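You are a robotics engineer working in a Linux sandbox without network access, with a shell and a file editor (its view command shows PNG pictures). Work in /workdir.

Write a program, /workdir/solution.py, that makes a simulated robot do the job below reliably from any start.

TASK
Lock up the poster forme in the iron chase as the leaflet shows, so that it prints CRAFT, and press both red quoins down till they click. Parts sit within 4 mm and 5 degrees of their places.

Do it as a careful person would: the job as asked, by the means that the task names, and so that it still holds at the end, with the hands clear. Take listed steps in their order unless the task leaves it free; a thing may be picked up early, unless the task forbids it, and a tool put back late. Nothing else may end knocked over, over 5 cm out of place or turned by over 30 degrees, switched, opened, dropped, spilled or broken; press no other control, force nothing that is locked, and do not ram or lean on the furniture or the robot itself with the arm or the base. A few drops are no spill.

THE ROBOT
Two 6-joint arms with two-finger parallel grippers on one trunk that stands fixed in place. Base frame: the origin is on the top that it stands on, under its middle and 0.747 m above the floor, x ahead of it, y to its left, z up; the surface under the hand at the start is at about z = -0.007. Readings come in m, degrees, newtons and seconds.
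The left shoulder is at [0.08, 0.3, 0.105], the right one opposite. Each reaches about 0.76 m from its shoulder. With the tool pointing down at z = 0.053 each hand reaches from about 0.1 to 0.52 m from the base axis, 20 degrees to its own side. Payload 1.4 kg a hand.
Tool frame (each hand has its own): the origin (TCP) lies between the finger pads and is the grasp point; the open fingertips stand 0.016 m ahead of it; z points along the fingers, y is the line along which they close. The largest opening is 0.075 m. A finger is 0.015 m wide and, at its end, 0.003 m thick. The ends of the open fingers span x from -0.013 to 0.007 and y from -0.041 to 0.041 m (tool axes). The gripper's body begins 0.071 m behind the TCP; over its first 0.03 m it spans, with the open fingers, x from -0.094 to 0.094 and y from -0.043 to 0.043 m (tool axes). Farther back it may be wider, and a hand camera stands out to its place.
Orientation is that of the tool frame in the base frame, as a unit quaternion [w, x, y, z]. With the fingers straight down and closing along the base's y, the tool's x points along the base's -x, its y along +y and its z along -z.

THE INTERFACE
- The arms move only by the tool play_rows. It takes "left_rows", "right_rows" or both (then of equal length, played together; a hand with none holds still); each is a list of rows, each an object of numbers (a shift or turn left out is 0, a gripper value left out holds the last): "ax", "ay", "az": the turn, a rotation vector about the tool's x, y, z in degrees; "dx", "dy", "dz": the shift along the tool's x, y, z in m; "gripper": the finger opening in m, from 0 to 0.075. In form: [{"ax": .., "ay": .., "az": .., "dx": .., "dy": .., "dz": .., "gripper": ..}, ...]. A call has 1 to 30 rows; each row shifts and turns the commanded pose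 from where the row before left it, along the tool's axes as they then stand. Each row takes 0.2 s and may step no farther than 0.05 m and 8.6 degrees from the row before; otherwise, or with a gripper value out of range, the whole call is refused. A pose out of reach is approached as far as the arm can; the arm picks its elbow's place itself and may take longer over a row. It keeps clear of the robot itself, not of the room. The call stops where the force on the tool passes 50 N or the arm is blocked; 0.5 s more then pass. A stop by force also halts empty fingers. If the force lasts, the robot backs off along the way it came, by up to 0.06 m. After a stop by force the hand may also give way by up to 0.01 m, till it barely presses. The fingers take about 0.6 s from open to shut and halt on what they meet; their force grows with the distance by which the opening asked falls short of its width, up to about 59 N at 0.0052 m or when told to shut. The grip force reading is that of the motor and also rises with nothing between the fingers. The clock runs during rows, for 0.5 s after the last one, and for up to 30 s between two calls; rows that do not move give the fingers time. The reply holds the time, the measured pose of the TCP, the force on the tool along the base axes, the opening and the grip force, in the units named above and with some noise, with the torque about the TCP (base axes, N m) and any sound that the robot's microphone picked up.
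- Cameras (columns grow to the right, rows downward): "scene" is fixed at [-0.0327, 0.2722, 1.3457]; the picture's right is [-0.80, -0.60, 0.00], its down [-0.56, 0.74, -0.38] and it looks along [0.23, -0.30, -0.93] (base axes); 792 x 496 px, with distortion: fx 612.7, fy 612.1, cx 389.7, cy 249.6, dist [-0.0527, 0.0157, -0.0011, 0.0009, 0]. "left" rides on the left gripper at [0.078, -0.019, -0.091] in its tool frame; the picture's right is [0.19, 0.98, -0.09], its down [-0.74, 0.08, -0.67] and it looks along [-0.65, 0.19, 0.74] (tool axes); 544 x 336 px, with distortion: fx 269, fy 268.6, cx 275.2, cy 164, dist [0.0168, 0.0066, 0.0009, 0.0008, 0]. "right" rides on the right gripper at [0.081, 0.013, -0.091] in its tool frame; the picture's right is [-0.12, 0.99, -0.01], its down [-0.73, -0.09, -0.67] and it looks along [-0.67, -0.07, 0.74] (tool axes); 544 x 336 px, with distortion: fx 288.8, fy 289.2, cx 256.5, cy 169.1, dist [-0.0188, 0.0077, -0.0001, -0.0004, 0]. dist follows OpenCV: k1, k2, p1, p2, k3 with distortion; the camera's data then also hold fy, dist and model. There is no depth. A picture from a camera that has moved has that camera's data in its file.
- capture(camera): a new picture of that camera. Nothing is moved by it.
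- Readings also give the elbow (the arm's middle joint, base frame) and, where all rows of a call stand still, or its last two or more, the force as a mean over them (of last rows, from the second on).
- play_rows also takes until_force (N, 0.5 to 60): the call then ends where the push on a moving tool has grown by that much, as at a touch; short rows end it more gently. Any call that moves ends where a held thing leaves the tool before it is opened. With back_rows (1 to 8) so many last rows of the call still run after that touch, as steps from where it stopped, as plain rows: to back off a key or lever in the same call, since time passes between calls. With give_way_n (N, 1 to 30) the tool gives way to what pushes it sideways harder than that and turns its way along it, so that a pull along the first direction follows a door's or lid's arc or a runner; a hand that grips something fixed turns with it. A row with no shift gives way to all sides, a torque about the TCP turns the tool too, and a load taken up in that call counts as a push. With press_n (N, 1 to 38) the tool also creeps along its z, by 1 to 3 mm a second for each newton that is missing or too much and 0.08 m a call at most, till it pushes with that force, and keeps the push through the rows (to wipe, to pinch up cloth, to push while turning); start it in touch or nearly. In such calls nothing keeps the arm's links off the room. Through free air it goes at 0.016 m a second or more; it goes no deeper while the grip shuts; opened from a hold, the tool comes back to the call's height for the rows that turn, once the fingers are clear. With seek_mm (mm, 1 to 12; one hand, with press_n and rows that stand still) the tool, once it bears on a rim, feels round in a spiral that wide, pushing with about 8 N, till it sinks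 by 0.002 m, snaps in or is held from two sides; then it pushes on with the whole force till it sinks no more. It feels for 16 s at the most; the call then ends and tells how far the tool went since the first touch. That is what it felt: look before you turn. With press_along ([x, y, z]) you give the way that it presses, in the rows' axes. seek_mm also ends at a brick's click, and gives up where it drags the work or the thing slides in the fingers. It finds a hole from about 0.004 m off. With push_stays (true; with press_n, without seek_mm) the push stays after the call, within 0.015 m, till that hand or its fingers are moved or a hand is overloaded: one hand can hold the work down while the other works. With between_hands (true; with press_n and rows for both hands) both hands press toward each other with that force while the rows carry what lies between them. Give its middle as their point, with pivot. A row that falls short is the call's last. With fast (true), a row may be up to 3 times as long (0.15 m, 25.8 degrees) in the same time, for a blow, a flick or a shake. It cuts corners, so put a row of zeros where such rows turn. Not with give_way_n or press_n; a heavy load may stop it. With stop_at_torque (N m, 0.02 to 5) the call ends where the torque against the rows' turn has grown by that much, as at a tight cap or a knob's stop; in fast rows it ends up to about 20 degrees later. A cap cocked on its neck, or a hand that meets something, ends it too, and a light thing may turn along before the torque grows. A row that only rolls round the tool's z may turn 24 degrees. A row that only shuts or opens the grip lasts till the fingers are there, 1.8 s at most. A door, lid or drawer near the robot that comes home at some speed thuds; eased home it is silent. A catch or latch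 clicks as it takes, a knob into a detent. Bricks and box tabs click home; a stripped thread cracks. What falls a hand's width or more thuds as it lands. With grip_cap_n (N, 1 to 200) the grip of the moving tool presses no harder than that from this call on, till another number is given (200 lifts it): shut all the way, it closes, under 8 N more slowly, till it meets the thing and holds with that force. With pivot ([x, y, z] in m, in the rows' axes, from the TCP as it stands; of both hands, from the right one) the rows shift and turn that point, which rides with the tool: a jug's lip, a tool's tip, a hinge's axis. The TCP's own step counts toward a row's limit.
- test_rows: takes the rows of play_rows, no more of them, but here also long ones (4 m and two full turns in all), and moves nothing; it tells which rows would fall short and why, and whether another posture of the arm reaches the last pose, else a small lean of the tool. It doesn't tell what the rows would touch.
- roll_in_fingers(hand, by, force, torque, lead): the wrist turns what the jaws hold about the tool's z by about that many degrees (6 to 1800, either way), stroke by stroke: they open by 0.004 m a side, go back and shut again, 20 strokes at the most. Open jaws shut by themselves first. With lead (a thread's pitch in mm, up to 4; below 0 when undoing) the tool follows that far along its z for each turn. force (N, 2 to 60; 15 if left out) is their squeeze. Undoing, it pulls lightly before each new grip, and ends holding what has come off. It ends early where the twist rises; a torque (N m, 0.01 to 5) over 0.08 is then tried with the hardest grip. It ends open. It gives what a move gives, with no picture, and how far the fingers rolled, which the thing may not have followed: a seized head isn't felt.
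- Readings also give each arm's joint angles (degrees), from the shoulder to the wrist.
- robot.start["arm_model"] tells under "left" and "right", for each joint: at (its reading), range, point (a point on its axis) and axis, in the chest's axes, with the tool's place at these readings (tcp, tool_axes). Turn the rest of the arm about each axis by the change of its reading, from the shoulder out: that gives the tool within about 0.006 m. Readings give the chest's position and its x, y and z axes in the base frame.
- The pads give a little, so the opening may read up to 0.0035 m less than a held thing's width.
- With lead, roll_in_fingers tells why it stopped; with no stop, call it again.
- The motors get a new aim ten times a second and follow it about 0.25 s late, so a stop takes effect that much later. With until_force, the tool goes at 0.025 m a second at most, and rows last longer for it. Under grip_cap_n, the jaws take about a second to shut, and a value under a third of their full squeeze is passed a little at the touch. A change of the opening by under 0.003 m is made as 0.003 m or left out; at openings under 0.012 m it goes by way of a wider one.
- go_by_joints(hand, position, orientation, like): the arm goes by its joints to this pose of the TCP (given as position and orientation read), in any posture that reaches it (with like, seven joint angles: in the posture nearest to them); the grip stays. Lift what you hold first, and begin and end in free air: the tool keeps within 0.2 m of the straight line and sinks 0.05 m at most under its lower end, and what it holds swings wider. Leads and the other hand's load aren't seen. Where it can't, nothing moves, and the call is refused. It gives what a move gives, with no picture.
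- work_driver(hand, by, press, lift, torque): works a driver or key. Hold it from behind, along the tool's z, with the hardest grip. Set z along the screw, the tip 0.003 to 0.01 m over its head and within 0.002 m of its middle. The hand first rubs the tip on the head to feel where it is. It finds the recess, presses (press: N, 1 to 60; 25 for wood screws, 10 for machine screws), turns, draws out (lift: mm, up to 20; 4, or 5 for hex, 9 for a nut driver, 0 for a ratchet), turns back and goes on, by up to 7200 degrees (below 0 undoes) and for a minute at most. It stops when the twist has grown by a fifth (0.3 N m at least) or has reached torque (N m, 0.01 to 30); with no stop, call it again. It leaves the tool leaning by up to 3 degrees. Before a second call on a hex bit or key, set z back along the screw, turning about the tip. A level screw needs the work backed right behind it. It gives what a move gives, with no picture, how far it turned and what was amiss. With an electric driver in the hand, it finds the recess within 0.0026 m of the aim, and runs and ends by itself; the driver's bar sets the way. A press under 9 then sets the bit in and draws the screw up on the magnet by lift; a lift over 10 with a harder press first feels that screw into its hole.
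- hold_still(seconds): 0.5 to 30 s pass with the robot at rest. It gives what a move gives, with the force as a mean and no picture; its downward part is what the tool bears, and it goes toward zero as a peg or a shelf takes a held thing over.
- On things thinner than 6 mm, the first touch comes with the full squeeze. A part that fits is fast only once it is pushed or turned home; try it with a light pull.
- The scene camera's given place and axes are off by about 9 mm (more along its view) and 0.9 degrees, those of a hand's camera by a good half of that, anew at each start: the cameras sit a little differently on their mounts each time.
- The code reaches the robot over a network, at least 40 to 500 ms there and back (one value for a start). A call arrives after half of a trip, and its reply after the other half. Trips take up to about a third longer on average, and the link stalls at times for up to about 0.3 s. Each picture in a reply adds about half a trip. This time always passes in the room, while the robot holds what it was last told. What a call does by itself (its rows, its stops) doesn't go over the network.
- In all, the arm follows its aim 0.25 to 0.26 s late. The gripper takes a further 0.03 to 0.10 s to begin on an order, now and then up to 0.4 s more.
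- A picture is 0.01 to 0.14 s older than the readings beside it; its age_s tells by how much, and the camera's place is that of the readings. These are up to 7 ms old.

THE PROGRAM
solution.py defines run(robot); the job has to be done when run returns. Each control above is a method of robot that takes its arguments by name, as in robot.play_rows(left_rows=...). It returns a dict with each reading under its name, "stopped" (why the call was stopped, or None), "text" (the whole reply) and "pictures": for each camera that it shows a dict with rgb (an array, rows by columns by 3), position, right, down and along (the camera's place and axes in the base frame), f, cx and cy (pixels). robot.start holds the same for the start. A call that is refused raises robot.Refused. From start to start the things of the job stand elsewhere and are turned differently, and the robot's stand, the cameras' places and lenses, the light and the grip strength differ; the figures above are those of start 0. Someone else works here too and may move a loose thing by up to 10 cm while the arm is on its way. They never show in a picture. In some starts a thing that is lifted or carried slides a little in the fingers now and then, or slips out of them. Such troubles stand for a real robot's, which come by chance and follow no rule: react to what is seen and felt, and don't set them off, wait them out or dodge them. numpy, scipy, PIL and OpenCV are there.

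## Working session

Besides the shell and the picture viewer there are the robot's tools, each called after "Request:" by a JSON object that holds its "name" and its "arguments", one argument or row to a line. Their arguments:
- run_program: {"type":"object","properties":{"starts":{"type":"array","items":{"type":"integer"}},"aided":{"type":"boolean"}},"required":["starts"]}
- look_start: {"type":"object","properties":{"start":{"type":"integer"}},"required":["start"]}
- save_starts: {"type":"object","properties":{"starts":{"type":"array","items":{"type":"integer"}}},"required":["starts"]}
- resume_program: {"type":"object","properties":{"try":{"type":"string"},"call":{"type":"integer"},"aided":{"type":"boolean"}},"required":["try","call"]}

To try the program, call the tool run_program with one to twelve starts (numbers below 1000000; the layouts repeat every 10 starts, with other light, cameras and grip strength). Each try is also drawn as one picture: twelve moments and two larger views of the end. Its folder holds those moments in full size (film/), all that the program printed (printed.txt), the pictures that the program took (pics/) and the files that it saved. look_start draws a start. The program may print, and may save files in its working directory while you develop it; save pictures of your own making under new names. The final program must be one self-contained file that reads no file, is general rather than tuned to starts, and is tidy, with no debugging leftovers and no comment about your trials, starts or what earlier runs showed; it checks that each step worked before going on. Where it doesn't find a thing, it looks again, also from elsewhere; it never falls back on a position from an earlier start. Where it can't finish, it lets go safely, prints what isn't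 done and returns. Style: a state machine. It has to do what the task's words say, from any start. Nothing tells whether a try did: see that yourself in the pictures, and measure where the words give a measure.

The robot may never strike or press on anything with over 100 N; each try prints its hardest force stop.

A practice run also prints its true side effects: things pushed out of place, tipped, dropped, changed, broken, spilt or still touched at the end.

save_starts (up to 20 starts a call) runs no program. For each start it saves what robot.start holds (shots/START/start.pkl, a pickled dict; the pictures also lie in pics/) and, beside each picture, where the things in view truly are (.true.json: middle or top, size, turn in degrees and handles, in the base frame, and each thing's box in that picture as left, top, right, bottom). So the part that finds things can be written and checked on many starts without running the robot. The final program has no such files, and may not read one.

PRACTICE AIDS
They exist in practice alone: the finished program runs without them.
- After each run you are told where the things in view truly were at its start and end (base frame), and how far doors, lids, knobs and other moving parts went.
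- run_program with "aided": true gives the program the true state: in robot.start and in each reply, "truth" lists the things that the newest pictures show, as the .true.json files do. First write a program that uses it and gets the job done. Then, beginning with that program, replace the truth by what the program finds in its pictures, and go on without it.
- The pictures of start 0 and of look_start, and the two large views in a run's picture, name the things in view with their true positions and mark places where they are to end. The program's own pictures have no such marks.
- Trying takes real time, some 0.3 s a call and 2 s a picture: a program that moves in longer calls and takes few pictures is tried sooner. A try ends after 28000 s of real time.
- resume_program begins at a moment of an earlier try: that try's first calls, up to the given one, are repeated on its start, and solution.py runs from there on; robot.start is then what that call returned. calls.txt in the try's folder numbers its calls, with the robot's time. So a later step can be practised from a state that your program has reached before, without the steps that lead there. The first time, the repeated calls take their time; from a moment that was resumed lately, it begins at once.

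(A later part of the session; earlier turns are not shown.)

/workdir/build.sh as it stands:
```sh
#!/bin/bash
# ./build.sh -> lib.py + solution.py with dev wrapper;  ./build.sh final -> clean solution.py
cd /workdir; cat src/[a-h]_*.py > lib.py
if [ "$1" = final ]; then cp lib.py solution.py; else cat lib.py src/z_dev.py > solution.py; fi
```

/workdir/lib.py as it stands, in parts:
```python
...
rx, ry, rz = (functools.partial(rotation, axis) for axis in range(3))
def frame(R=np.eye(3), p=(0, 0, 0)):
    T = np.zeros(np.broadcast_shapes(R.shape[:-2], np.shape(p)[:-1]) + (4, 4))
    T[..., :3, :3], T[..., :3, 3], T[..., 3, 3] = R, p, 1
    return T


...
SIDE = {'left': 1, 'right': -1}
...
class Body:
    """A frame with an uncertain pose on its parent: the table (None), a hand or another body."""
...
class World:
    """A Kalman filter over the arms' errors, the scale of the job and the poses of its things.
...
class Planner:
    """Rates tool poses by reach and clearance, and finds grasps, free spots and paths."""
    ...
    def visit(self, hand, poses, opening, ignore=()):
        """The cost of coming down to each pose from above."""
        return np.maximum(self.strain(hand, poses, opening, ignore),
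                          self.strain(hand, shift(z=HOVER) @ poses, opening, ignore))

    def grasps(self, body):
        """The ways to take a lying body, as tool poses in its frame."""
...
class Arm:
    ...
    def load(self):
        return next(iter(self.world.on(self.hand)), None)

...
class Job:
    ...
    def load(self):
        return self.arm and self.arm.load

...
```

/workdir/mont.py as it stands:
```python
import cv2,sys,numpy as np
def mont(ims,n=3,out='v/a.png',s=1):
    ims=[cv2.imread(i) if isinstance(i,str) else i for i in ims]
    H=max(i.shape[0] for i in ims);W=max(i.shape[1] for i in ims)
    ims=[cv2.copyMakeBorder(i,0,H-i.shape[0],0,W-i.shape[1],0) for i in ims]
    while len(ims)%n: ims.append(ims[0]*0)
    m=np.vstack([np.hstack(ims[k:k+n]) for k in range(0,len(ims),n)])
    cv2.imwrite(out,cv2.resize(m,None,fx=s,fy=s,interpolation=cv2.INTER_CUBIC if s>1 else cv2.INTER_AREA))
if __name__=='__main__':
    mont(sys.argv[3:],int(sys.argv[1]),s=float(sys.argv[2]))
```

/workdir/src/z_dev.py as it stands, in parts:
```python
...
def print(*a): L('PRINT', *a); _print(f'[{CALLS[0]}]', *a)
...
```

Request:
{"name": "run_program", "arguments": {
  "starts": [40,42,45,46],
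  "aided": true
}}

```text
start 40: the program ran to its end; ended at 1557 s after 813 calls; force stops 0; side effects: none; picture: runs/025_start40/film.png
truly, at the start (base frame, m): iron chase middle [0.3, -0.091, 0.001], turned -86.0 degrees; wooden t letter middle [0.451, 0.082, 0.005], turned 70.0 degrees; wooden f letter middle [0.058, 0.151, 0.005], turned 25.0 degrees; wooden a letter middle [0.255, 0.108, 0.005], turned -56.0 degrees; wooden r letter middle [0.424, -0.132, 0.005], turned -162.0 degrees; wooden c letter middle [0.31, 0.162, 0.005], turned 84.0 degrees; wooden arrow block middle [0.269, -0.256, 0.005], turned -7.0 degrees; long furniture strip middle [0.289, -0.348, 0.001], turned 4.0 degrees; short furniture strip middle [0.426, -0.423, 0.001], turned -120.0 degrees; long wedge quoin middle [0.153, -0.009, 0.004], turned 70.0 degrees; short wedge quoin middle [0.153, 0.115, 0.004], turned -31.0 degrees; wooden k letter middle [0.387, 0.303, 0.005], turned -68.0 degrees; wooden e letter middle [0.36, 0.231, 0.006], turned -111.0 degrees; cardboard core middle [0.327, -0.574, 0.126], turned 11.0 degrees; tub middle [0.644, -0.452, 0.057], turned -110.0 degrees; poster forme leaflet middle [0.622, -0.086, 0.126], turned -92.0 degrees
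truly, at the end (base frame, m): iron chase middle [0.301, -0.086, 0.001], turned -85.0 degrees; wooden t letter middle [0.317, -0.002, 0.008], turned -85.0 degrees; wooden f letter middle [0.32, -0.029, 0.008], turned -85.0 degrees; wooden a letter middle [0.322, -0.061, 0.008], turned -85.0 degrees; wooden r letter middle [0.325, -0.096, 0.008], turned -85.0 degrees; wooden c letter middle [0.328, -0.127, 0.008], turned -85.0 degrees; wooden arrow block middle [0.286, -0.068, 0.008], turned -85.0 degrees; long furniture strip middle [0.355, -0.063, 0.005], turned -85.0 degrees; long furniture strip middle [0.265, -0.07, 0.005], turned 95.0 degrees; short furniture strip middle [0.318, -0.152, 0.005], turned -175.0 degrees; long wedge quoin middle [0.246, -0.072, 0.008], turned 94.0 degrees; short wedge quoin middle [0.319, -0.171, 0.008], turned -85.0 degrees; cardboard core middle [0.327, -0.574, 0.126], turned 11.0 degrees; wooden k letter middle [0.387, 0.303, 0.005], turned -68.0 degrees; wooden e letter middle [0.36, 0.231, 0.006], turned -111.0 degrees; chemical bottle middle [0.457, -0.616, 0.1], turned -164.0 degrees
[233] PICK: the left hand is held up
[353] PICK: the R is not where it was
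[810] The forme is locked up.
calls 813 looks 166 t 1557 cpu 174 scale 0.955 clicked 2

start 42: the program ran to its end; ended at 1352 s after 744 calls; force stops 0; side effects: none; picture: runs/025_start42/film.png
truly, at the start (base frame, m): iron chase middle [0.3, 0.137, 0.002], turned -112.0 degrees; wooden t letter middle [0.453, 0.539, 0.006], turned -85.0 degrees; wooden f letter middle [0.382, 0.321, 0.006], turned 103.0 degrees; wooden a letter middle [0.175, 0.228, 0.006], turned -117.0 degrees; wooden r letter middle [0.115, 0.158, 0.006], turned -51.0 degrees; wooden c letter middle [0.274, 0.4, 0.006], turned 36.0 degrees; wooden arrow block middle [0.337, -0.05, 0.006], turned -11.0 degrees; long furniture strip middle [0.335, -0.122, 0.002], turned 11.0 degrees; long furniture strip middle [0.151, -0.042, 0.002], turned 80.0 degrees; short furniture strip middle [0.236, -0.291, 0.002], turned -101.0 degrees; long wedge quoin middle [0.445, 0.094, 0.005], turned -59.0 degrees; short wedge quoin middle [0.279, 0.326, 0.005], turned 73.0 degrees; wooden k letter middle [0.426, 0.39, 0.005], turned -114.0 degrees; wooden e letter middle [0.351, 0.42, 0.008], turned 63.0 degrees; poster forme leaflet middle [0.606, 0.005, 0.127], turned -98.0 degrees
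truly, at the end (base frame, m): iron chase middle [0.302, 0.138, 0.002], turned -113.0 degrees; wooden t letter middle [0.355, 0.206, 0.01], turned -113.0 degrees; wooden f letter middle [0.344, 0.18, 0.01], turned -113.0 degrees; wooden a letter middle [0.332, 0.151, 0.01], turned -113.0 degrees; wooden r letter middle [0.319, 0.118, 0.01], turned -113.0 degrees; wooden c letter middle [0.306, 0.089, 0.01], turned -113.0 degrees; wooden arrow block middle [0.296, 0.16, 0.01], turned -113.0 degrees; long furniture strip middle [0.277, 0.169, 0.006], turned -112.0 degrees; long furniture strip middle [0.361, 0.134, 0.006], turned 67.0 degrees; short furniture strip middle [0.286, 0.071, 0.006], turned -22.0 degrees; long wedge quoin middle [0.259, 0.176, 0.009], turned 67.0 degrees; short wedge quoin middle [0.278, 0.054, 0.009], turned -113.0 degrees; wooden e letter middle [0.351, 0.42, 0.008], turned 63.0 degrees; wooden k letter middle [0.426, 0.39, 0.005], turned -114.0 degrees
[259] PICK: the A is not where it was
[742] The forme is locked up.
calls 744 looks 152 t 1352 cpu 152 scale 0.961 clicked 2

start 45: the program ran to its end; ended at 1033 s after 592 calls; force stops 0; side effects: none; picture: runs/025_start45/film.png
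truly, at the start (base frame, m): iron chase middle [0.554, -0.026, 0.001], turned -6.0 degrees; wooden t letter middle [0.428, 0.197, 0.005], turned 8.0 degrees; wooden f letter middle [0.33, 0.05, 0.005], turned 119.0 degrees; wooden a letter middle [0.226, -0.12, 0.005], turned 176.0 degrees; wooden r letter middle [0.148, -0.023, 0.005], turned -76.0 degrees; wooden c letter middle [0.339, -0.13, 0.005], turned 59.0 degrees; wooden arrow block middle [0.757, 0.019, 0.005], turned 85.0 degrees; long furniture strip middle [0.564, -0.178, 0.001], turned 172.0 degrees; long furniture strip middle [0.886, 0.007, 0.001], turned -31.0 degrees; short furniture strip middle [0.572, 0.098, 0.001], turned 0.0 degrees; long wedge quoin middle [0.894, -0.151, 0.004], turned 14.0 degrees; short wedge quoin middle [0.416, 0.114, 0.004], turned -99.0 degrees; wooden k letter middle [0.286, 0.148, 0.005], turned -54.0 degrees; wooden e letter middle [0.267, 0.015, 0.005], turned 32.0 degrees; developer tank middle [0.469, 0.577, 0.058], turned -141.0 degrees; poster forme leaflet middle [0.684, 0.249, 0.126], turned -5.0 degrees
truly, at the end (base frame, m): iron chase middle [0.554, -0.026, 0.001], turned -7.0 degrees; wooden t letter middle [0.472, 0.007, 0.009], turned -7.0 degrees; wooden f letter middle [0.5, 0.004, 0.009], turned -7.0 degrees; wooden a letter middle [0.533, 0.0, 0.009], turned -7.0 degrees; wooden r letter middle [0.57, -0.004, 0.009], turned -7.0 degrees; wooden c letter middle [0.339, -0.13, 0.005], turned 59.0 degrees; wooden arrow block middle [0.757, 0.019, 0.005], turned 85.0 degrees; long furniture strip middle [0.542, 0.033, 0.005], turned 173.0 degrees; long furniture strip middle [0.886, 0.007, 0.001], turned -31.0 degrees; short furniture strip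 middle [0.572, 0.098, 0.001], turned 0.0 degrees; long wedge quoin middle [0.894, -0.151, 0.004], turned 14.0 degrees; short wedge quoin middle [0.416, 0.114, 0.004], turned -99.0 degrees; wooden k letter middle [0.286, 0.148, 0.005], turned -54.0 degrees; developer tank middle [0.469, 0.577, 0.058], turned -141.0 degrees
[590] CHOOSE: no way to fetch the letter C
[590] CHOOSE: no way to fetch the letter C
[590] CHOOSE: no way to fetch the letter C
[590] CHOOSE: no way to fetch the letter C
[590] CHOOSE: no way to fetch the letter C
[590] CHOOSE: no way to fetch the letter C
[590] CHOOSE: no way to fetch the letter C
[590] CHOOSE: no way to fetch the letter C
[590] CHOOSE: no way to fetch the letter C
[590] CHOOSE: no way to fetch the letter C
[590] CHOOSE: no way to fetch the letter C
[590] CHOOSE: no way to fetch the letter C
[590] CHOOSE: no way to fetch the letter C
[590] Not done: the head strip is not checked, the letter T is not checked, the letter F is not 
calls 592 looks 112 t 1033 cpu 115 scale 0.993 clicked 0

start 46: the program ran to its end; ended at 1185 s after 709 calls; force stops 0; side effects: none; picture: runs/025_start46/film.png
truly, at the start (base frame, m): iron chase middle [0.304, -0.168, -0.002], turned -81.0 degrees; wooden t letter middle [0.167, 0.001, 0.002], turned 108.0 degrees; wooden f letter middle [0.181, -0.248, 0.002], turned -140.0 degrees; wooden a letter middle [0.309, 0.213, 0.002], turned 146.0 degrees; wooden r letter middle [0.103, 0.097, 0.002], turned 76.0 degrees; wooden c letter middle [0.466, 0.121, 0.002], turned 36.0 degrees; wooden arrow block middle [0.218, -0.41, 0.002], turned -155.0 degrees; long furniture strip middle [0.335, -0.502, -0.002], turned 6.0 degrees; long furniture strip middle [0.259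, -0.462, -0.002], turned 12.0 degrees; short furniture strip middle [0.347, -0.608, -0.002], turned -139.0 degrees; long wedge quoin middle [0.094, -0.143, 0.001], turned 72.0 degrees; short wedge quoin middle [0.201, 0.069, 0.001], turned -71.0 degrees; wooden k letter middle [0.392, 0.101, 0.002], turned -53.0 degrees; wooden e letter middle [0.246, 0.153, 0.002], turned -61.0 degrees
truly, at the end (base frame, m): iron chase middle [0.304, -0.168, -0.002], turned -81.0 degrees; wooden t letter middle [0.313, -0.082, 0.006], turned -81.0 degrees; wooden f letter middle [0.318, -0.109, 0.006], turned -81.0 degrees; wooden a letter middle [0.323, -0.141, 0.006], turned -81.0 degrees; wooden r letter middle [0.329, -0.176, 0.006], turned -81.0 degrees; wooden c letter middle [0.334, -0.208, 0.006], turned -81.0 degrees; wooden arrow block middle [0.287, -0.152, 0.006], turned -81.0 degrees; long furniture strip middle [0.356, -0.14, 0.002], turned -81.0 degrees; long furniture strip middle [0.266, -0.155, 0.002], turned -81.0 degrees; short furniture strip middle [0.325, -0.234, 0.002], turned -171.0 degrees; long wedge quoin middle [0.247, -0.159, 0.006], turned -81.0 degrees; short wedge quoin middle [0.328, -0.253, 0.006], turned -81.0 degrees; wooden e letter middle [0.246, 0.153, 0.002], turned -61.0 degrees; poster forme leaflet middle [0.557, -0.274, 0.123], turned -92.0 degrees; wooden k letter middle [0.392, 0.101, 0.002], turned -53.0 degrees
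[587] PICK: the short quoin is not where it was
[707] The forme is locked up.
calls 709 looks 147 t 1184 cpu 131 scale 0.970 clicked 2
```

View /workdir/runs/025_start45/film.png

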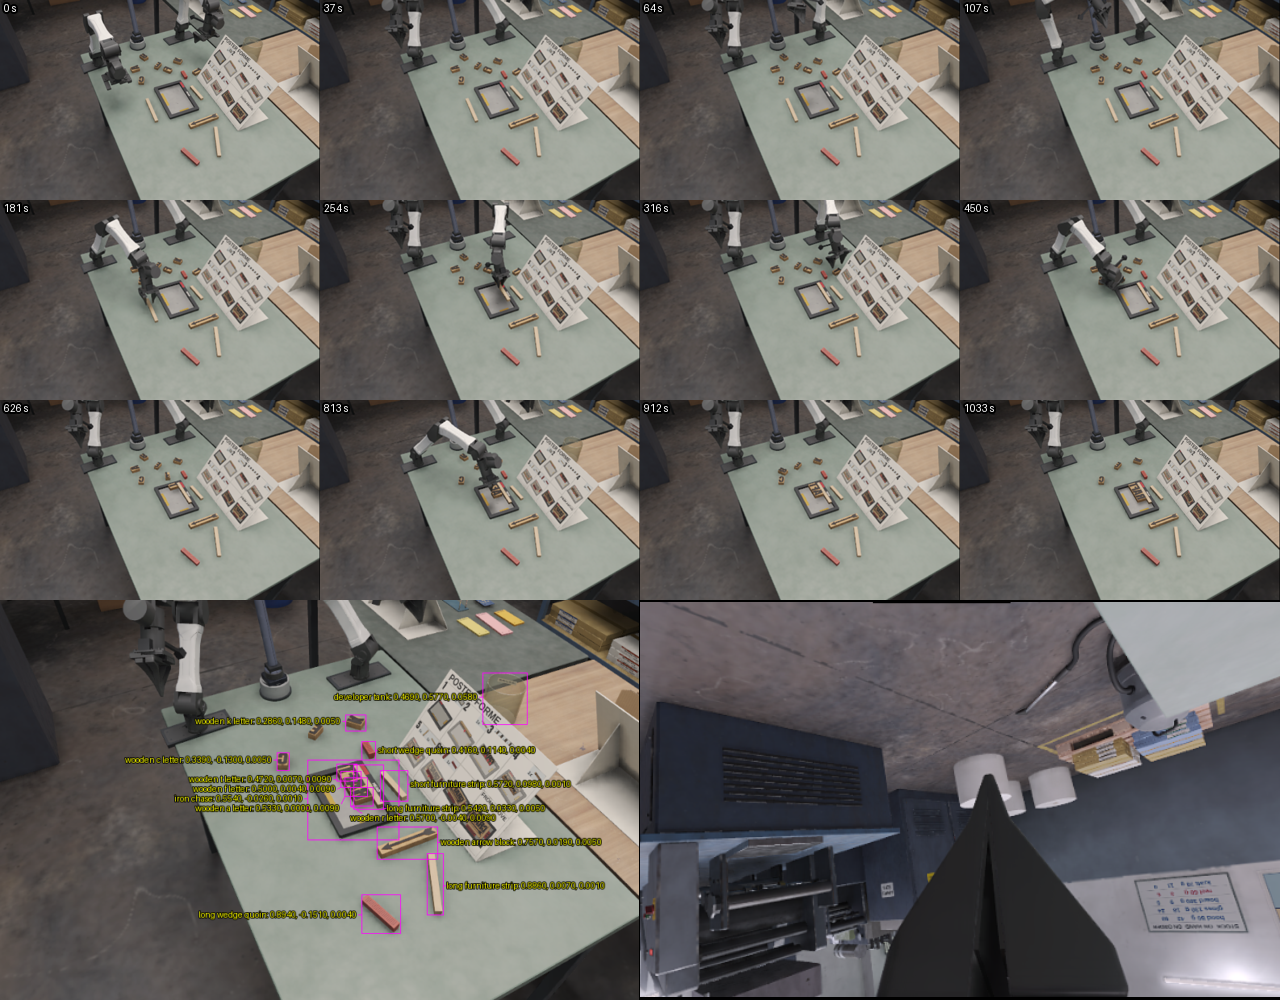

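```bash
cd /workdir && for s in 40 42 45 46; do echo == $s; grep -E "INJECT|FALL|\] RIGHT|\] SURVEY" runs/025_start$s/log.txt | cut -c1-190; done
```

```text
== 40
[24 45s] SURVEY  cpu 1
[95 229s] INJECT drop head strip 8 of 18 (345.2 -224.3 67.4)
[104 248s] FALL long strip None TRUE (384.0 -335.0 2.0) yaw 41.0 tilt 90 z (-7.0 10.0)
[109 264s] FALL long strip score 0.54 topples 0 (388.2 -315.2 0.2) yaw 44 tilt 1 TRUE (384.0 -335.0 2.0) yaw 41.0 tilt 90 z (-7.0 10.0)
[166 371s] INJECT drop letter T 17 of 29 (276.9 37.1 71.6)
[175 391s] FALL T score 0.44 topples 0 (277.2 91.1 0.3) yaw -93 tilt 3 TRUE (292.0 77.0 5.0) yaw -95.0 tilt 0 z (-7.0 16.0)
[294 601s] INJECT drop letter A 3 of 12 (260.3 80.6 67.7)
[303 621s] FALL A score 0.44 topples 0 (241.3 111.9 -0.5) yaw -51 tilt 1 TRUE (259.0 99.0 5.0) yaw -53.0 tilt 0 z (-7.0 16.0)
[371 741s] INJECT drop letter R 6 of 16 (389.1 -67.3 64.6)
[380 760s] FALL R score 0.23 topples 0 (413.2 -58.8 -0.3) yaw -138 tilt 6 TRUE (422.0 -78.0 5.0) yaw -141.0 tilt 0 z (-7.0 16.0)
[469 909s] INJECT drop arrow 8 of 19 (285.7 -164.5 69.5)
[478 929s] FALL arrow score 0.54 topples 0 (270.8 -186.2 14.5) yaw -30 tilt 2 TRUE (273.0 -202.0 20.0) yaw -33.0 tilt 0 z (9.0 31.0)
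[529 1020s] RIGHT foot strip cpu 128
[533 1026s] INJECT drop foot strip 4 of 13 (392.2 -311.5 66.7)
[542 1047s] FALL long strip score 0.29 topples 0 (392.9 -317.6 -1.4) yaw 38 tilt 12 TRUE (354.0 -66.0 5.0) yaw -86.0 tilt 0 z (-3.0 13.0) | (387.0 -338.0 2.0) yaw 35.0 tilt 90 z (-7.0 10.0)
[554 1068s] RIGHT foot strip cpu 135
[571 1105s] FALL long strip score 0.38 topples 0 (391.7 -304.2 0.4) yaw 68 tilt 1 TRUE (354.0 -66.0 5.0) yaw -86.0 tilt 0 z (-3.0 13.0) | (388.0 -325.0 2.0) yaw 65.0 tilt 90 z (-7.0 10.0)
[583 1130s] RIGHT foot strip cpu 142
[600 1165s] FALL long strip score 0.46 topples 0 (372.3 -269.4 -0.5) yaw 69 tilt 3 TRUE (354.0 -66.0 5.0) yaw -86.0 tilt 0 z (-3.0 13.0) | (372.0 -290.0 1.0) yaw 66.0 tilt 0 z (-7.0 9.0)
[650 1250s] INJECT drop side strip 7 of 19 (399.7 -295.4 65.2)
[659 1267s] FALL short strip score 0.44 topples 0 (414.2 -325.9 1.2) yaw 49 tilt 3 TRUE (410.0 -350.0 1.0) yaw -134.0 tilt 0 z (-7.0 9.0)
[750 1428s] INJECT drop foot quoin 2 of 9 (158.4 -15.3 73.2)
[760 1450s] FALL long quoin score 0.64 topples 0 (143.2 -4.2 1.7) yaw 66 tilt 3 TRUE (153.0 -14.0 4.0) yaw 64.0 tilt 0 z (-7.0 15.0)
== 42
[24 43s] SURVEY  cpu 1
[99 236s] INJECT drop head strip 6 of 31 (185.9 -12.7 61.2)
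[108 254s] FALL long strip score 0.53 topples 0 (175.0 -23.1 0.8) yaw 100 tilt 2 TRUE (335.0 -122.0 2.0) yaw 11.0 tilt 0 z (-6.0 10.0) | (178.0 -23.0 2.0) yaw 99.0 tilt 0 z (-6.0 10.0)
[172 354s] INJECT drop letter T 15 of 19 (376.7 237.0 72.3)
[181 372s] FALL T score 0.51 topples 0 (414.0 277.9 0.3) yaw -117 tilt 2 TRUE (422.0 278.0 6.0) yaw -118.0 tilt 0 z (-6.0 17.0)
[281 553s] INJECT drop letter A 9 of 10 (317.0 143.5 76.4)
[290 572s] FALL A score 0.44 topples 1 (292.7 151.6 4.4) yaw -118 tilt 0 TRUE (299.0 151.0 17.0) yaw 159.0 tilt 90 z (-2.0 35.0)
[301 604s] RIGHT letter A cpu 100
[319 631s] FALL A score 0.51 topples 0 (196.4 200.1 -0.1) yaw 180 tilt 2 TRUE (201.0 202.0 6.0) yaw 179.0 tilt 0 z (-6.0 17.0)
[371 713s] INJECT drop letter R 2 of 14 (134.4 147.0 68.7)
[381 727s] FALL R score 0.22 topples 0 (113.7 153.9 -0.1) yaw -55 tilt 2 TRUE (118.0 155.0 6.0) yaw -56.0 tilt 0 z (-6.0 17.0)
[516 954s] INJECT drop foot strip 11 of 42 (363.8 28.0 72.1)
[525 971s] FALL long strip score 0.53 topples 0 (366.5 4.9 -1.4) yaw 55 tilt 1 TRUE (371.0 3.0 2.0) yaw 54.0 tilt 0 z (-6.0 10.0) | (360.0 133.0 6.0) yaw 68.0 tilt 0 z (-2.0 14.0)
[585 1073s] INJECT drop side strip 12 of 26 (279.0 -147.6 65.0)
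[594 1092s] FALL short strip score 0.50 topples 0 (277.4 -179.1 -0.3) yaw 37 tilt 1 TRUE (280.0 -180.0 2.0) yaw -144.0 tilt 0 z (-6.0 10.0)
[684 1237s] INJECT drop foot quoin 2 of 12 (406.4 126.9 68.7)
[693 1254s] FALL long quoin score 0.65 topples 0 (440.2 97.8 1.7) yaw 121 tilt 2 TRUE (445.0 95.0 5.0) yaw -59.0 tilt 0 z (-6.0 16.0)
== 45
[23 37s] SURVEY  cpu 1
[95 197s] INJECT drop head strip 10 of 11 (513.3 25.7 64.7)
[106 212s] FALL long strip score 0.25 topples 0 (556.9 -13.9 6.1) yaw -6 tilt 3 TRUE (558.0 -19.0 5.0) yaw 173.0 tilt 0 z (-3.0 13.0) | (886.0 7.0 1.0) yaw -31.0 tilt 0 z (-7.0 9.0)
[182 328s] INJECT drop letter T 10 of 11 (466.7 3.5 73.2)
[194 351s] FALL T score 0.53 topples 2 (475.0 -24.9 3.1) yaw 171 tilt 0 TRUE (474.0 -30.0 9.0) yaw -10.0 tilt 180 z (-3.0 20.0)
[205 374s] RIGHT letter T cpu 51
[224 414s] FALL T score 0.46 topples 1 (378.1 -21.1 -1.3) yaw -45 tilt 0 TRUE (377.0 -24.0 8.0) yaw 135.0 tilt 90 z (-7.0 22.0)
[234 435s] RIGHT letter T cpu 61
[256 483s] FALL T score 0.41 topples 0 (378.8 -22.4 0.1) yaw 112 tilt 1 TRUE (378.0 -26.0 5.0) yaw 111.0 tilt 0 z (-7.0 16.0)
[312 570s] INJECT drop letter F 24 of 42 (375.5 20.2 71.9)
[321 586s] FALL F score 0.34 topples 0 (373.1 26.9 -0.0) yaw -141 tilt 3 TRUE (373.0 23.0 5.0) yaw -142.0 tilt 0 z (-7.0 16.0)
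[409 725s] INJECT drop letter A 10 of 11 (254.4 -100.1 68.9)
[418 737s] FALL A score 0.44 topples 0 (246.5 -108.0 -0.5) yaw -146 tilt 1 TRUE (245.0 -110.0 5.0) yaw -147.0 tilt 0 z (-7.0 16.0)
[502 884s] INJECT drop letter R 8 of 21 (315.9 -77.1 68.4)
[511 901s] FALL R score 0.02 topples 0 (270.5 -83.7 0.1) yaw -58 tilt 6 TRUE (270.0 -88.0 5.0) yaw -60.0 tilt 0 z (-7.0 16.0)
== 46
[24 40s] SURVEY  cpu 1
[135 266s] INJECT drop letter T 12 of 34 (193.1 7.3 69.7)
[144 284s] FALL T score 0.52 topples 0 (194.5 16.6 0.8) yaw 85 tilt 2 TRUE (204.0 11.0 2.0) yaw 83.0 tilt 0 z (-9.0 13.0)
[198 367s] INJECT drop letter F 2 of 11 (182.0 -229.5 69.3)
[208 379s] FALL F score 0.54 topples 0 (176.9 -240.8 -1.1) yaw -134 tilt 1 TRUE (178.0 -247.0 2.0) yaw -136.0 tilt 0 z (-9.0 13.0)
[375 649s] INJECT drop letter C 22 of 23 (322.5 -194.1 75.8)
[386 672s] FALL C score 0.25 topples 0 (339.7 -162.4 24.7) yaw -63 tilt 1 TRUE (345.0 -174.0 29.0) yaw -64.0 tilt 0 z (17.0 40.0)
[472 796s] INJECT drop foot strip 10 of 17 (297.5 -263.4 68.2)
[482 819s] FALL long strip score 0.66 topples 0 (299.2 -303.0 9.4) yaw 38 tilt 11 TRUE (357.0 -141.0 2.0) yaw -81.0 tilt 0 z (-5.0 10.0) | (298.0 -316.0 8.0) yaw 36.0 tilt 12 z (-9.0 25.0)
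[531 894s] INJECT drop side strip 6 of 18 (352.6 -477.9 77.7)
[541 914s] FALL short strip score 0.61 topples 0 (354.1 -497.1 1.2) yaw 42 tilt 1 TRUE (347.0 -510.0 -2.0) yaw -140.0 tilt 0 z (-9.0 6.0)
[629 1043s] INJECT drop foot quoin 19 of 28 (178.3 -125.7 79.1)
[641 1067s] FALL long quoin score 0.70 topples 0 (165.2 -116.7 1.4) yaw 145 tilt 2 TRUE (171.0 -122.0 1.0) yaw -37.0 tilt 0 z (-9.0 12.0)
```

```bash
cd /workdir && cp -r src src_025; df -h /workdir | tail -1; du -sh shots runs
```

```text
/dev/vda        252G  5.0G   77G   7% /
64M	shots
3.5G	runs
```

Request:
{"name": "save_starts", "arguments": {
  "starts": [45,55,65,75,85,95,105,115,48,58,100,101,102,103,104,106,107,108,109,110]
}}

```text
shots/45: start.pkl, pics/000_scene.true.json, pics/000_right.true.json, pics/000_left.true.json
shots/55: start.pkl, pics/000_scene.true.json, pics/000_right.true.json, pics/000_left.true.json
shots/65: start.pkl, pics/000_scene.true.json, pics/000_right.true.json, pics/000_left.true.json
shots/75: start.pkl, pics/000_scene.true.json, pics/000_right.true.json, pics/000_left.true.json
shots/85: start.pkl, pics/000_scene.true.json, pics/000_right.true.json, pics/000_left.true.json
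shots/95: start.pkl, pics/000_scene.true.json, pics/000_right.true.json, pics/000_left.true.json
shots/105: start.pkl, pics/000_scene.true.json, pics/000_right.true.json, pics/000_left.true.json
shots/115: start.pkl, pics/000_scene.true.json, pics/000_right.true.json, pics/000_left.true.json
shots/48: start.pkl, 
shots/58: start.pkl, 
shots/100: start.pkl, pics/000_scene.true.json, pics/000_right.true.json, pics/000_left.true.json
shots/101: start.pkl, pics/000_scene.true.json, pics/000_right.true.json, pics/000_left.true.json
shots/102: start.pkl, pics/000_scene.true.json, pics/000_right.true.json, pics/000_left.true.json
shots/103: start.pkl, pics/000_scene.true.json, pics/000_right.true.json, pics/000_left.true.json
shots/104: start.pkl, pics/000_scene.true.json, pics/000_right.true.json, pics/000_left.true.json
shots/106: start.pkl, pics/000_scene.true.json, pics/000_right.true.json, pics/000_left.true.json
shots/107: start.pkl, pics/000_scene.true.json, pics/000_right.true.json, pics/000_left.true.json
shots/108: start.pkl, 
shots/109: start.pkl, pics/000_scene.true.json, pics/000_right.true.json, pics/000_left.true.json
shots/110: start.pkl, pics/000_scene.true.json, pics/000_right.true.json, pics/000_left.true.json
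```

```bash
cd /workdir && cat > st.py <<'E'
import json,glob,sys,numpy as np,os
R={}
for d in sorted(glob.glob('shots/*'),key=lambda d:int(d[6:])):
    s=int(d[6:]);T=[t for f in glob.glob(d+'/pics/*.true.json') for t in (lambda j:j if isinstance(j,list) else j['things'])(json.load(open(f)))]
    c=[t for t in T if t['name']=='iron chase']
    R.setdefault(s%10,{}).setdefault(tuple(np.round(c[0]['centre'][:2],2).tolist())+(c[0]['yaw'],) if c else None,[]).append(s)
for k in sorted(R): print(k,R[k])
E
python3 st.py
```

```text
0 {(0.3, -0.09, -86.0): [0, 10, 100, 110]}
1 {(0.29, -0.17, -89.0): [1, 11, 101]}
2 {(0.3, 0.14, -112.0): [2, 12, 102]}
3 {(0.29, 0.07, -81.0): [3, 13, 103]}
4 {(0.32, 0.14, -78.0): [4, 14, 104]}
5 {(0.29, -0.17, -93.0): [5, 15, 45, 55, 65, 75, 85, 95, 105, 115]}
6 {(0.3, -0.17, -81.0): [6, 16, 106]}
7 {(0.33, 0.22, -97.0): [7, 17, 107]}
8 {None: [8, 18, 48, 58, 108]}
9 {(0.23, 0.18, -78.0): [9, 19, 109]}
```

```bash
cd /workdir && ls runs/025_start45 && head -5 runs/025_start45/calls.txt | cut -c1-200; python3 - <<'E'
import pickle,json
s=pickle.load(open('shots/45/start.pkl','rb'));print(s['left_position'],s['right_position'],s['pictures']['scene']['position'])
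print([ (t['name'],t['size']) for t in json.load(open('shots/45/pics/000_scene.true.json')) if 'chase' in t['name']])
E
cat > solution.py <<'E'
def run(robot):
    s = robot.start
    print(s['left_position'], s['pictures']['scene']['position'], [t['size'] for t in s['truth'] if 'chase' in t['name']])
E
```

```text
calls.txt
film
film.png
log.txt
pics
printed.txt
snaps.pkl
solution.py
1 0.8 s go_by_joints
2 1.6 s go_by_joints
3 7.8 s play_rows
4 9.0 s play_rows
5 9.1 s capture
[0.3961, 0.2951, 0.1124] [0.3962, -0.2957, 0.1187] [-0.3658  0.6265  1.0491]Traceback (most recent call last):
  File "<stdin>", line 3, in <module>
TypeError: string indices must be integers, not 'str'
```

Request:
{"name": "run_program", "arguments": {
  "starts": [45,55,65,75],
  "aided": true
}}

```text
start 45: the program ran to its end; ended at 0 s after 0 calls; force stops 0; side effects: none; picture: runs/027_start45/film.png
truly, at the start (base frame, m): iron chase middle [0.292, -0.171, 0.001], turned -93.0 degrees; wooden t letter middle [0.52, -0.033, 0.005], turned -86.0 degrees; wooden f letter middle [0.369, 0.055, 0.005], turned 30.0 degrees; wooden a letter middle [0.199, 0.158, 0.005], turned 86.0 degrees; wooden r letter middle [0.296, 0.237, 0.005], turned -166.0 degrees; wooden c letter middle [0.189, 0.046, 0.005], turned -31.0 degrees; wooden arrow block middle [0.345, -0.363, 0.005], turned 8.0 degrees; long furniture strip middle [0.141, -0.179, 0.001], turned 82.0 degrees; long furniture strip middle [0.326, -0.501, 0.001], turned -121.0 degrees; short furniture strip middle [0.105, -0.52, 0.001], turned -75.0 degrees; long wedge quoin middle [0.419, -0.193, 0.004], turned -94.0 degrees; short wedge quoin middle [0.434, -0.037, 0.004], turned -174.0 degrees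; poster forme leaflet middle [0.567, -0.31, 0.126], turned -95.0 degrees; wooden e letter middle [0.334, 0.117, 0.006], turned -58.0 degrees; wooden k letter middle [0.468, 0.099, 0.005], turned -144.0 degrees; developer tank middle [0.677, 0.073, 0.058], turned 129.0 degrees
truly, at the end (base frame, m): iron chase middle [0.292, -0.171, 0.001], turned -93.0 degrees; wooden t letter middle [0.52, -0.033, 0.005], turned -86.0 degrees; wooden f letter middle [0.369, 0.055, 0.005], turned 30.0 degrees; wooden a letter middle [0.199, 0.158, 0.005], turned 86.0 degrees; wooden r letter middle [0.296, 0.237, 0.005], turned -166.0 degrees; wooden c letter middle [0.189, 0.046, 0.005], turned -31.0 degrees; wooden arrow block middle [0.345, -0.363, 0.005], turned 8.0 degrees; long furniture strip middle [0.141, -0.179, 0.001], turned 82.0 degrees; long furniture strip middle [0.326, -0.501, 0.001], turned -121.0 degrees; short furniture strip middle [0.105, -0.52, 0.001], turned -75.0 degrees; long wedge quoin middle [0.419, -0.193, 0.004], turned -94.0 degrees; short wedge quoin middle [0.434, -0.037, 0.004], turned -174.0 degrees; poster forme leaflet middle [0.567, -0.31, 0.126], turned -95.0 degrees; wooden e letter middle [0.334, 0.117, 0.006], turned -58.0 degrees; wooden k letter middle [0.468, 0.099, 0.005], turned -144.0 degrees; developer tank middle [0.677, 0.073, 0.058], turned 129.0 degrees
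[0.3961, 0.2951, 0.1124] [-0.3658  0.6265  1.0491] [[0.247, 0.176, 0.017]]

start 55: the program ran to its end; ended at 0 s after 0 calls; force stops 0; side effects: none; picture: runs/027_start55/film.png
truly, at the start (base frame, m): iron chase middle [0.292, -0.171, 0.001], turned -93.0 degrees; wooden t letter middle [0.52, -0.033, 0.005], turned -86.0 degrees; wooden f letter middle [0.369, 0.055, 0.005], turned 30.0 degrees; wooden a letter middle [0.199, 0.158, 0.005], turned 86.0 degrees; wooden r letter middle [0.296, 0.237, 0.005], turned -166.0 degrees; wooden c letter middle [0.189, 0.046, 0.005], turned -31.0 degrees; wooden arrow block middle [0.345, -0.363, 0.005], turned 8.0 degrees; long furniture strip middle [0.141, -0.179, 0.001], turned 82.0 degrees; long furniture strip middle [0.326, -0.501, 0.001], turned -121.0 degrees; short furniture strip middle [0.105, -0.52, 0.001], turned -75.0 degrees; long wedge quoin middle [0.419, -0.193, 0.004], turned -94.0 degrees; short wedge quoin middle [0.434, -0.037, 0.004], turned -174.0 degrees; poster forme leaflet middle [0.567, -0.31, 0.126], turned -95.0 degrees; wooden k letter middle [0.468, 0.099, 0.005], turned -144.0 degrees; developer tank middle [0.677, 0.073, 0.058], turned 129.0 degrees
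truly, at the end (base frame, m): iron chase middle [0.292, -0.171, 0.001], turned -93.0 degrees; wooden t letter middle [0.52, -0.033, 0.005], turned -86.0 degrees; wooden f letter middle [0.369, 0.055, 0.005], turned 30.0 degrees; wooden a letter middle [0.199, 0.158, 0.005], turned 86.0 degrees; wooden r letter middle [0.296, 0.237, 0.005], turned -166.0 degrees; wooden c letter middle [0.189, 0.046, 0.005], turned -31.0 degrees; wooden arrow block middle [0.345, -0.363, 0.005], turned 8.0 degrees; long furniture strip middle [0.141, -0.179, 0.001], turned 82.0 degrees; long furniture strip middle [0.326, -0.501, 0.001], turned -121.0 degrees; short furniture strip middle [0.105, -0.52, 0.001], turned -75.0 degrees; long wedge quoin middle [0.419, -0.193, 0.004], turned -94.0 degrees; short wedge quoin middle [0.434, -0.037, 0.004], turned -174.0 degrees; poster forme leaflet middle [0.567, -0.31, 0.126], turned -95.0 degrees; wooden k letter middle [0.468, 0.099, 0.005], turned -144.0 degrees; developer tank middle [0.677, 0.073, 0.058], turned 129.0 degrees
[0.3964, 0.295, 0.1124] [-0.2    -1.2072  0.7868] [[0.247, 0.176, 0.017]]

start 65: the program ran to its end; ended at 0 s after 0 calls; force stops 0; side effects: none; picture: runs/027_start65/film.png
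truly, at the start (base frame, m): iron chase middle [0.292, -0.171, 0.001], turned -93.0 degrees; wooden t letter middle [0.52, -0.033, 0.005], turned -86.0 degrees; wooden f letter middle [0.369, 0.055, 0.005], turned 30.0 degrees; wooden a letter middle [0.199, 0.158, 0.005], turned 86.0 degrees; wooden r letter middle [0.296, 0.237, 0.005], turned -166.0 degrees; wooden c letter middle [0.189, 0.046, 0.005], turned -31.0 degrees; wooden arrow block middle [0.345, -0.363, 0.005], turned 8.0 degrees; long furniture strip middle [0.141, -0.179, 0.001], turned 82.0 degrees; long furniture strip middle [0.326, -0.501, 0.001], turned -121.0 degrees; short furniture strip middle [0.105, -0.52, 0.001], turned -75.0 degrees; long wedge quoin middle [0.419, -0.193, 0.004], turned -94.0 degrees; short wedge quoin middle [0.434, -0.037, 0.004], turned -174.0 degrees; poster forme leaflet middle [0.567, -0.31, 0.126], turned -95.0 degrees; wooden e letter middle [0.334, 0.117, 0.006], turned -58.0 degrees; wooden k letter middle [0.468, 0.099, 0.005], turned -144.0 degrees; developer tank middle [0.677, 0.073, 0.058], turned 129.0 degrees
truly, at the end (base frame, m): iron chase middle [0.292, -0.171, 0.001], turned -93.0 degrees; wooden t letter middle [0.52, -0.033, 0.005], turned -86.0 degrees; wooden f letter middle [0.369, 0.055, 0.005], turned 30.0 degrees; wooden a letter middle [0.199, 0.158, 0.005], turned 86.0 degrees; wooden r letter middle [0.296, 0.237, 0.005], turned -166.0 degrees; wooden c letter middle [0.189, 0.046, 0.005], turned -31.0 degrees; wooden arrow block middle [0.345, -0.363, 0.005], turned 8.0 degrees; long furniture strip middle [0.141, -0.179, 0.001], turned 82.0 degrees; long furniture strip middle [0.326, -0.501, 0.001], turned -121.0 degrees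; short furniture strip middle [0.105, -0.52, 0.001], turned -75.0 degrees; long wedge quoin middle [0.419, -0.193, 0.004], turned -94.0 degrees; short wedge quoin middle [0.434, -0.037, 0.004], turned -174.0 degrees; poster forme leaflet middle [0.567, -0.31, 0.126], turned -95.0 degrees; wooden e letter middle [0.334, 0.117, 0.006], turned -58.0 degrees; wooden k letter middle [0.468, 0.099, 0.005], turned -144.0 degrees; developer tank middle [0.677, 0.073, 0.058], turned 129.0 degrees
[0.3964, 0.295, 0.1123] [-0.5393  0.6949  0.8272] [[0.247, 0.176, 0.017]]

start 75: the program ran to its end; ended at 0 s after 0 calls; force stops 0; side effects: none; picture: runs/027_start75/film.png
truly, at the start (base frame, m): iron chase middle [0.292, -0.171, 0.001], turned -93.0 degrees; wooden t letter middle [0.52, -0.033, 0.005], turned -86.0 degrees; wooden f letter middle [0.369, 0.055, 0.005], turned 30.0 degrees; wooden a letter middle [0.199, 0.158, 0.005], turned 86.0 degrees; wooden r letter middle [0.296, 0.237, 0.005], turned -166.0 degrees; wooden c letter middle [0.189, 0.046, 0.005], turned -31.0 degrees; wooden arrow block middle [0.345, -0.363, 0.005], turned 8.0 degrees; long furniture strip middle [0.141, -0.179, 0.001], turned 82.0 degrees; long furniture strip middle [0.326, -0.501, 0.001], turned -121.0 degrees; short furniture strip middle [0.105, -0.52, 0.001], turned -75.0 degrees; long wedge quoin middle [0.419, -0.193, 0.004], turned -94.0 degrees; short wedge quoin middle [0.434, -0.037, 0.004], turned -174.0 degrees; poster forme leaflet middle [0.567, -0.31, 0.126], turned -95.0 degrees; wooden e letter middle [0.334, 0.117, 0.006], turned -58.0 degrees; wooden k letter middle [0.468, 0.099, 0.005], turned -144.0 degrees; developer tank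 middle [0.677, 0.073, 0.058], turned 129.0 degrees
truly, at the end (base frame, m): iron chase middle [0.292, -0.171, 0.001], turned -93.0 degrees; wooden t letter middle [0.52, -0.033, 0.005], turned -86.0 degrees; wooden f letter middle [0.369, 0.055, 0.005], turned 30.0 degrees; wooden a letter middle [0.199, 0.158, 0.005], turned 86.0 degrees; wooden r letter middle [0.296, 0.237, 0.005], turned -166.0 degrees; wooden c letter middle [0.189, 0.046, 0.005], turned -31.0 degrees; wooden arrow block middle [0.345, -0.363, 0.005], turned 8.0 degrees; long furniture strip middle [0.141, -0.179, 0.001], turned 82.0 degrees; long furniture strip middle [0.326, -0.501, 0.001], turned -121.0 degrees; short furniture strip middle [0.105, -0.52, 0.001], turned -75.0 degrees; long wedge quoin middle [0.419, -0.193, 0.004], turned -94.0 degrees; short wedge quoin middle [0.434, -0.037, 0.004], turned -174.0 degrees; poster forme leaflet middle [0.567, -0.31, 0.126], turned -95.0 degrees; wooden e letter middle [0.334, 0.117, 0.006], turned -58.0 degrees; wooden k letter middle [0.468, 0.099, 0.005], turned -144.0 degrees; developer tank middle [0.677, 0.073, 0.058], turned 129.0 degrees
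[0.3964, 0.295, 0.1124] [-0.4658  0.692   0.9061] [[0.247, 0.176, 0.017]]
```

```bash
cd /workdir && ./build.sh; export OMP_NUM_THREADS=1 OPENBLAS_NUM_THREADS=1; cat > cov.py <<'E'
from dv import *
import json
W=World(pickle.load(open('shots/0/start.pkl','rb')));P=Planner(W)
xs=np.arange(-.04,.72,.02);ys=np.arange(0,.84,.02);ims=[]
T=[t for s in range(10) for f in glob.glob(f'shots/{s}/pics/*scene.true.json')+glob.glob(f'shots/1{s}/pics/*scene.true.json') for t in json.load(open(f))['things']]
for kind,keys in (('A',('letter','short wedge')),('long strip',('strip','arrow','long wedge'))):
    b=Body(kind,None);G=[g for g in P.grasps(b) if abs(g.gape-g.width-.018)<1e-6]
    H=np.array([g.hold for g in G]);c0=np.array([g.cost for g in G]);gape=np.array([g.gape for g in G]);im=np.zeros((len(xs)*18,len(ys)*18,3),'u1')
    for i,x in enumerate(xs):
        for j,y in enumerate(ys):
            r=np.hypot(x-.06,y-.3)
            for k,yaw in enumerate(np.radians(range(0,180,30))):
                if .28<r<.4 and x>.15: c=0
                elif r>.72: c=99
                else: c=min((c0+P.visit(h,frame(rz(yaw),(x,y,0))@H,gape.mean())).min() for h in SIDE if h=='left' or y<.4)
                im[i*18:i*18+17,j*18+k*3:j*18+k*3+3-(k==5)]=(120,200,120) if c<6 else (0,220,220) if c<15 else (0,120,255) if c<60 else (60,60,60)
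    for t in T:
        if any(k in t['name'] for k in keys): cv2.circle(im,(int(abs(t['centre'][1])/.02*18+9),int((t['centre'][0]+.04)/.02*18+9)),4,(255,0,0),-1)
    ims.append(im)
mont(ims,2,'v/a.png')
E
time python3 cov.py
```

```text
real	1m33.907s
user	1m33.756s
sys	0m0.076s
```

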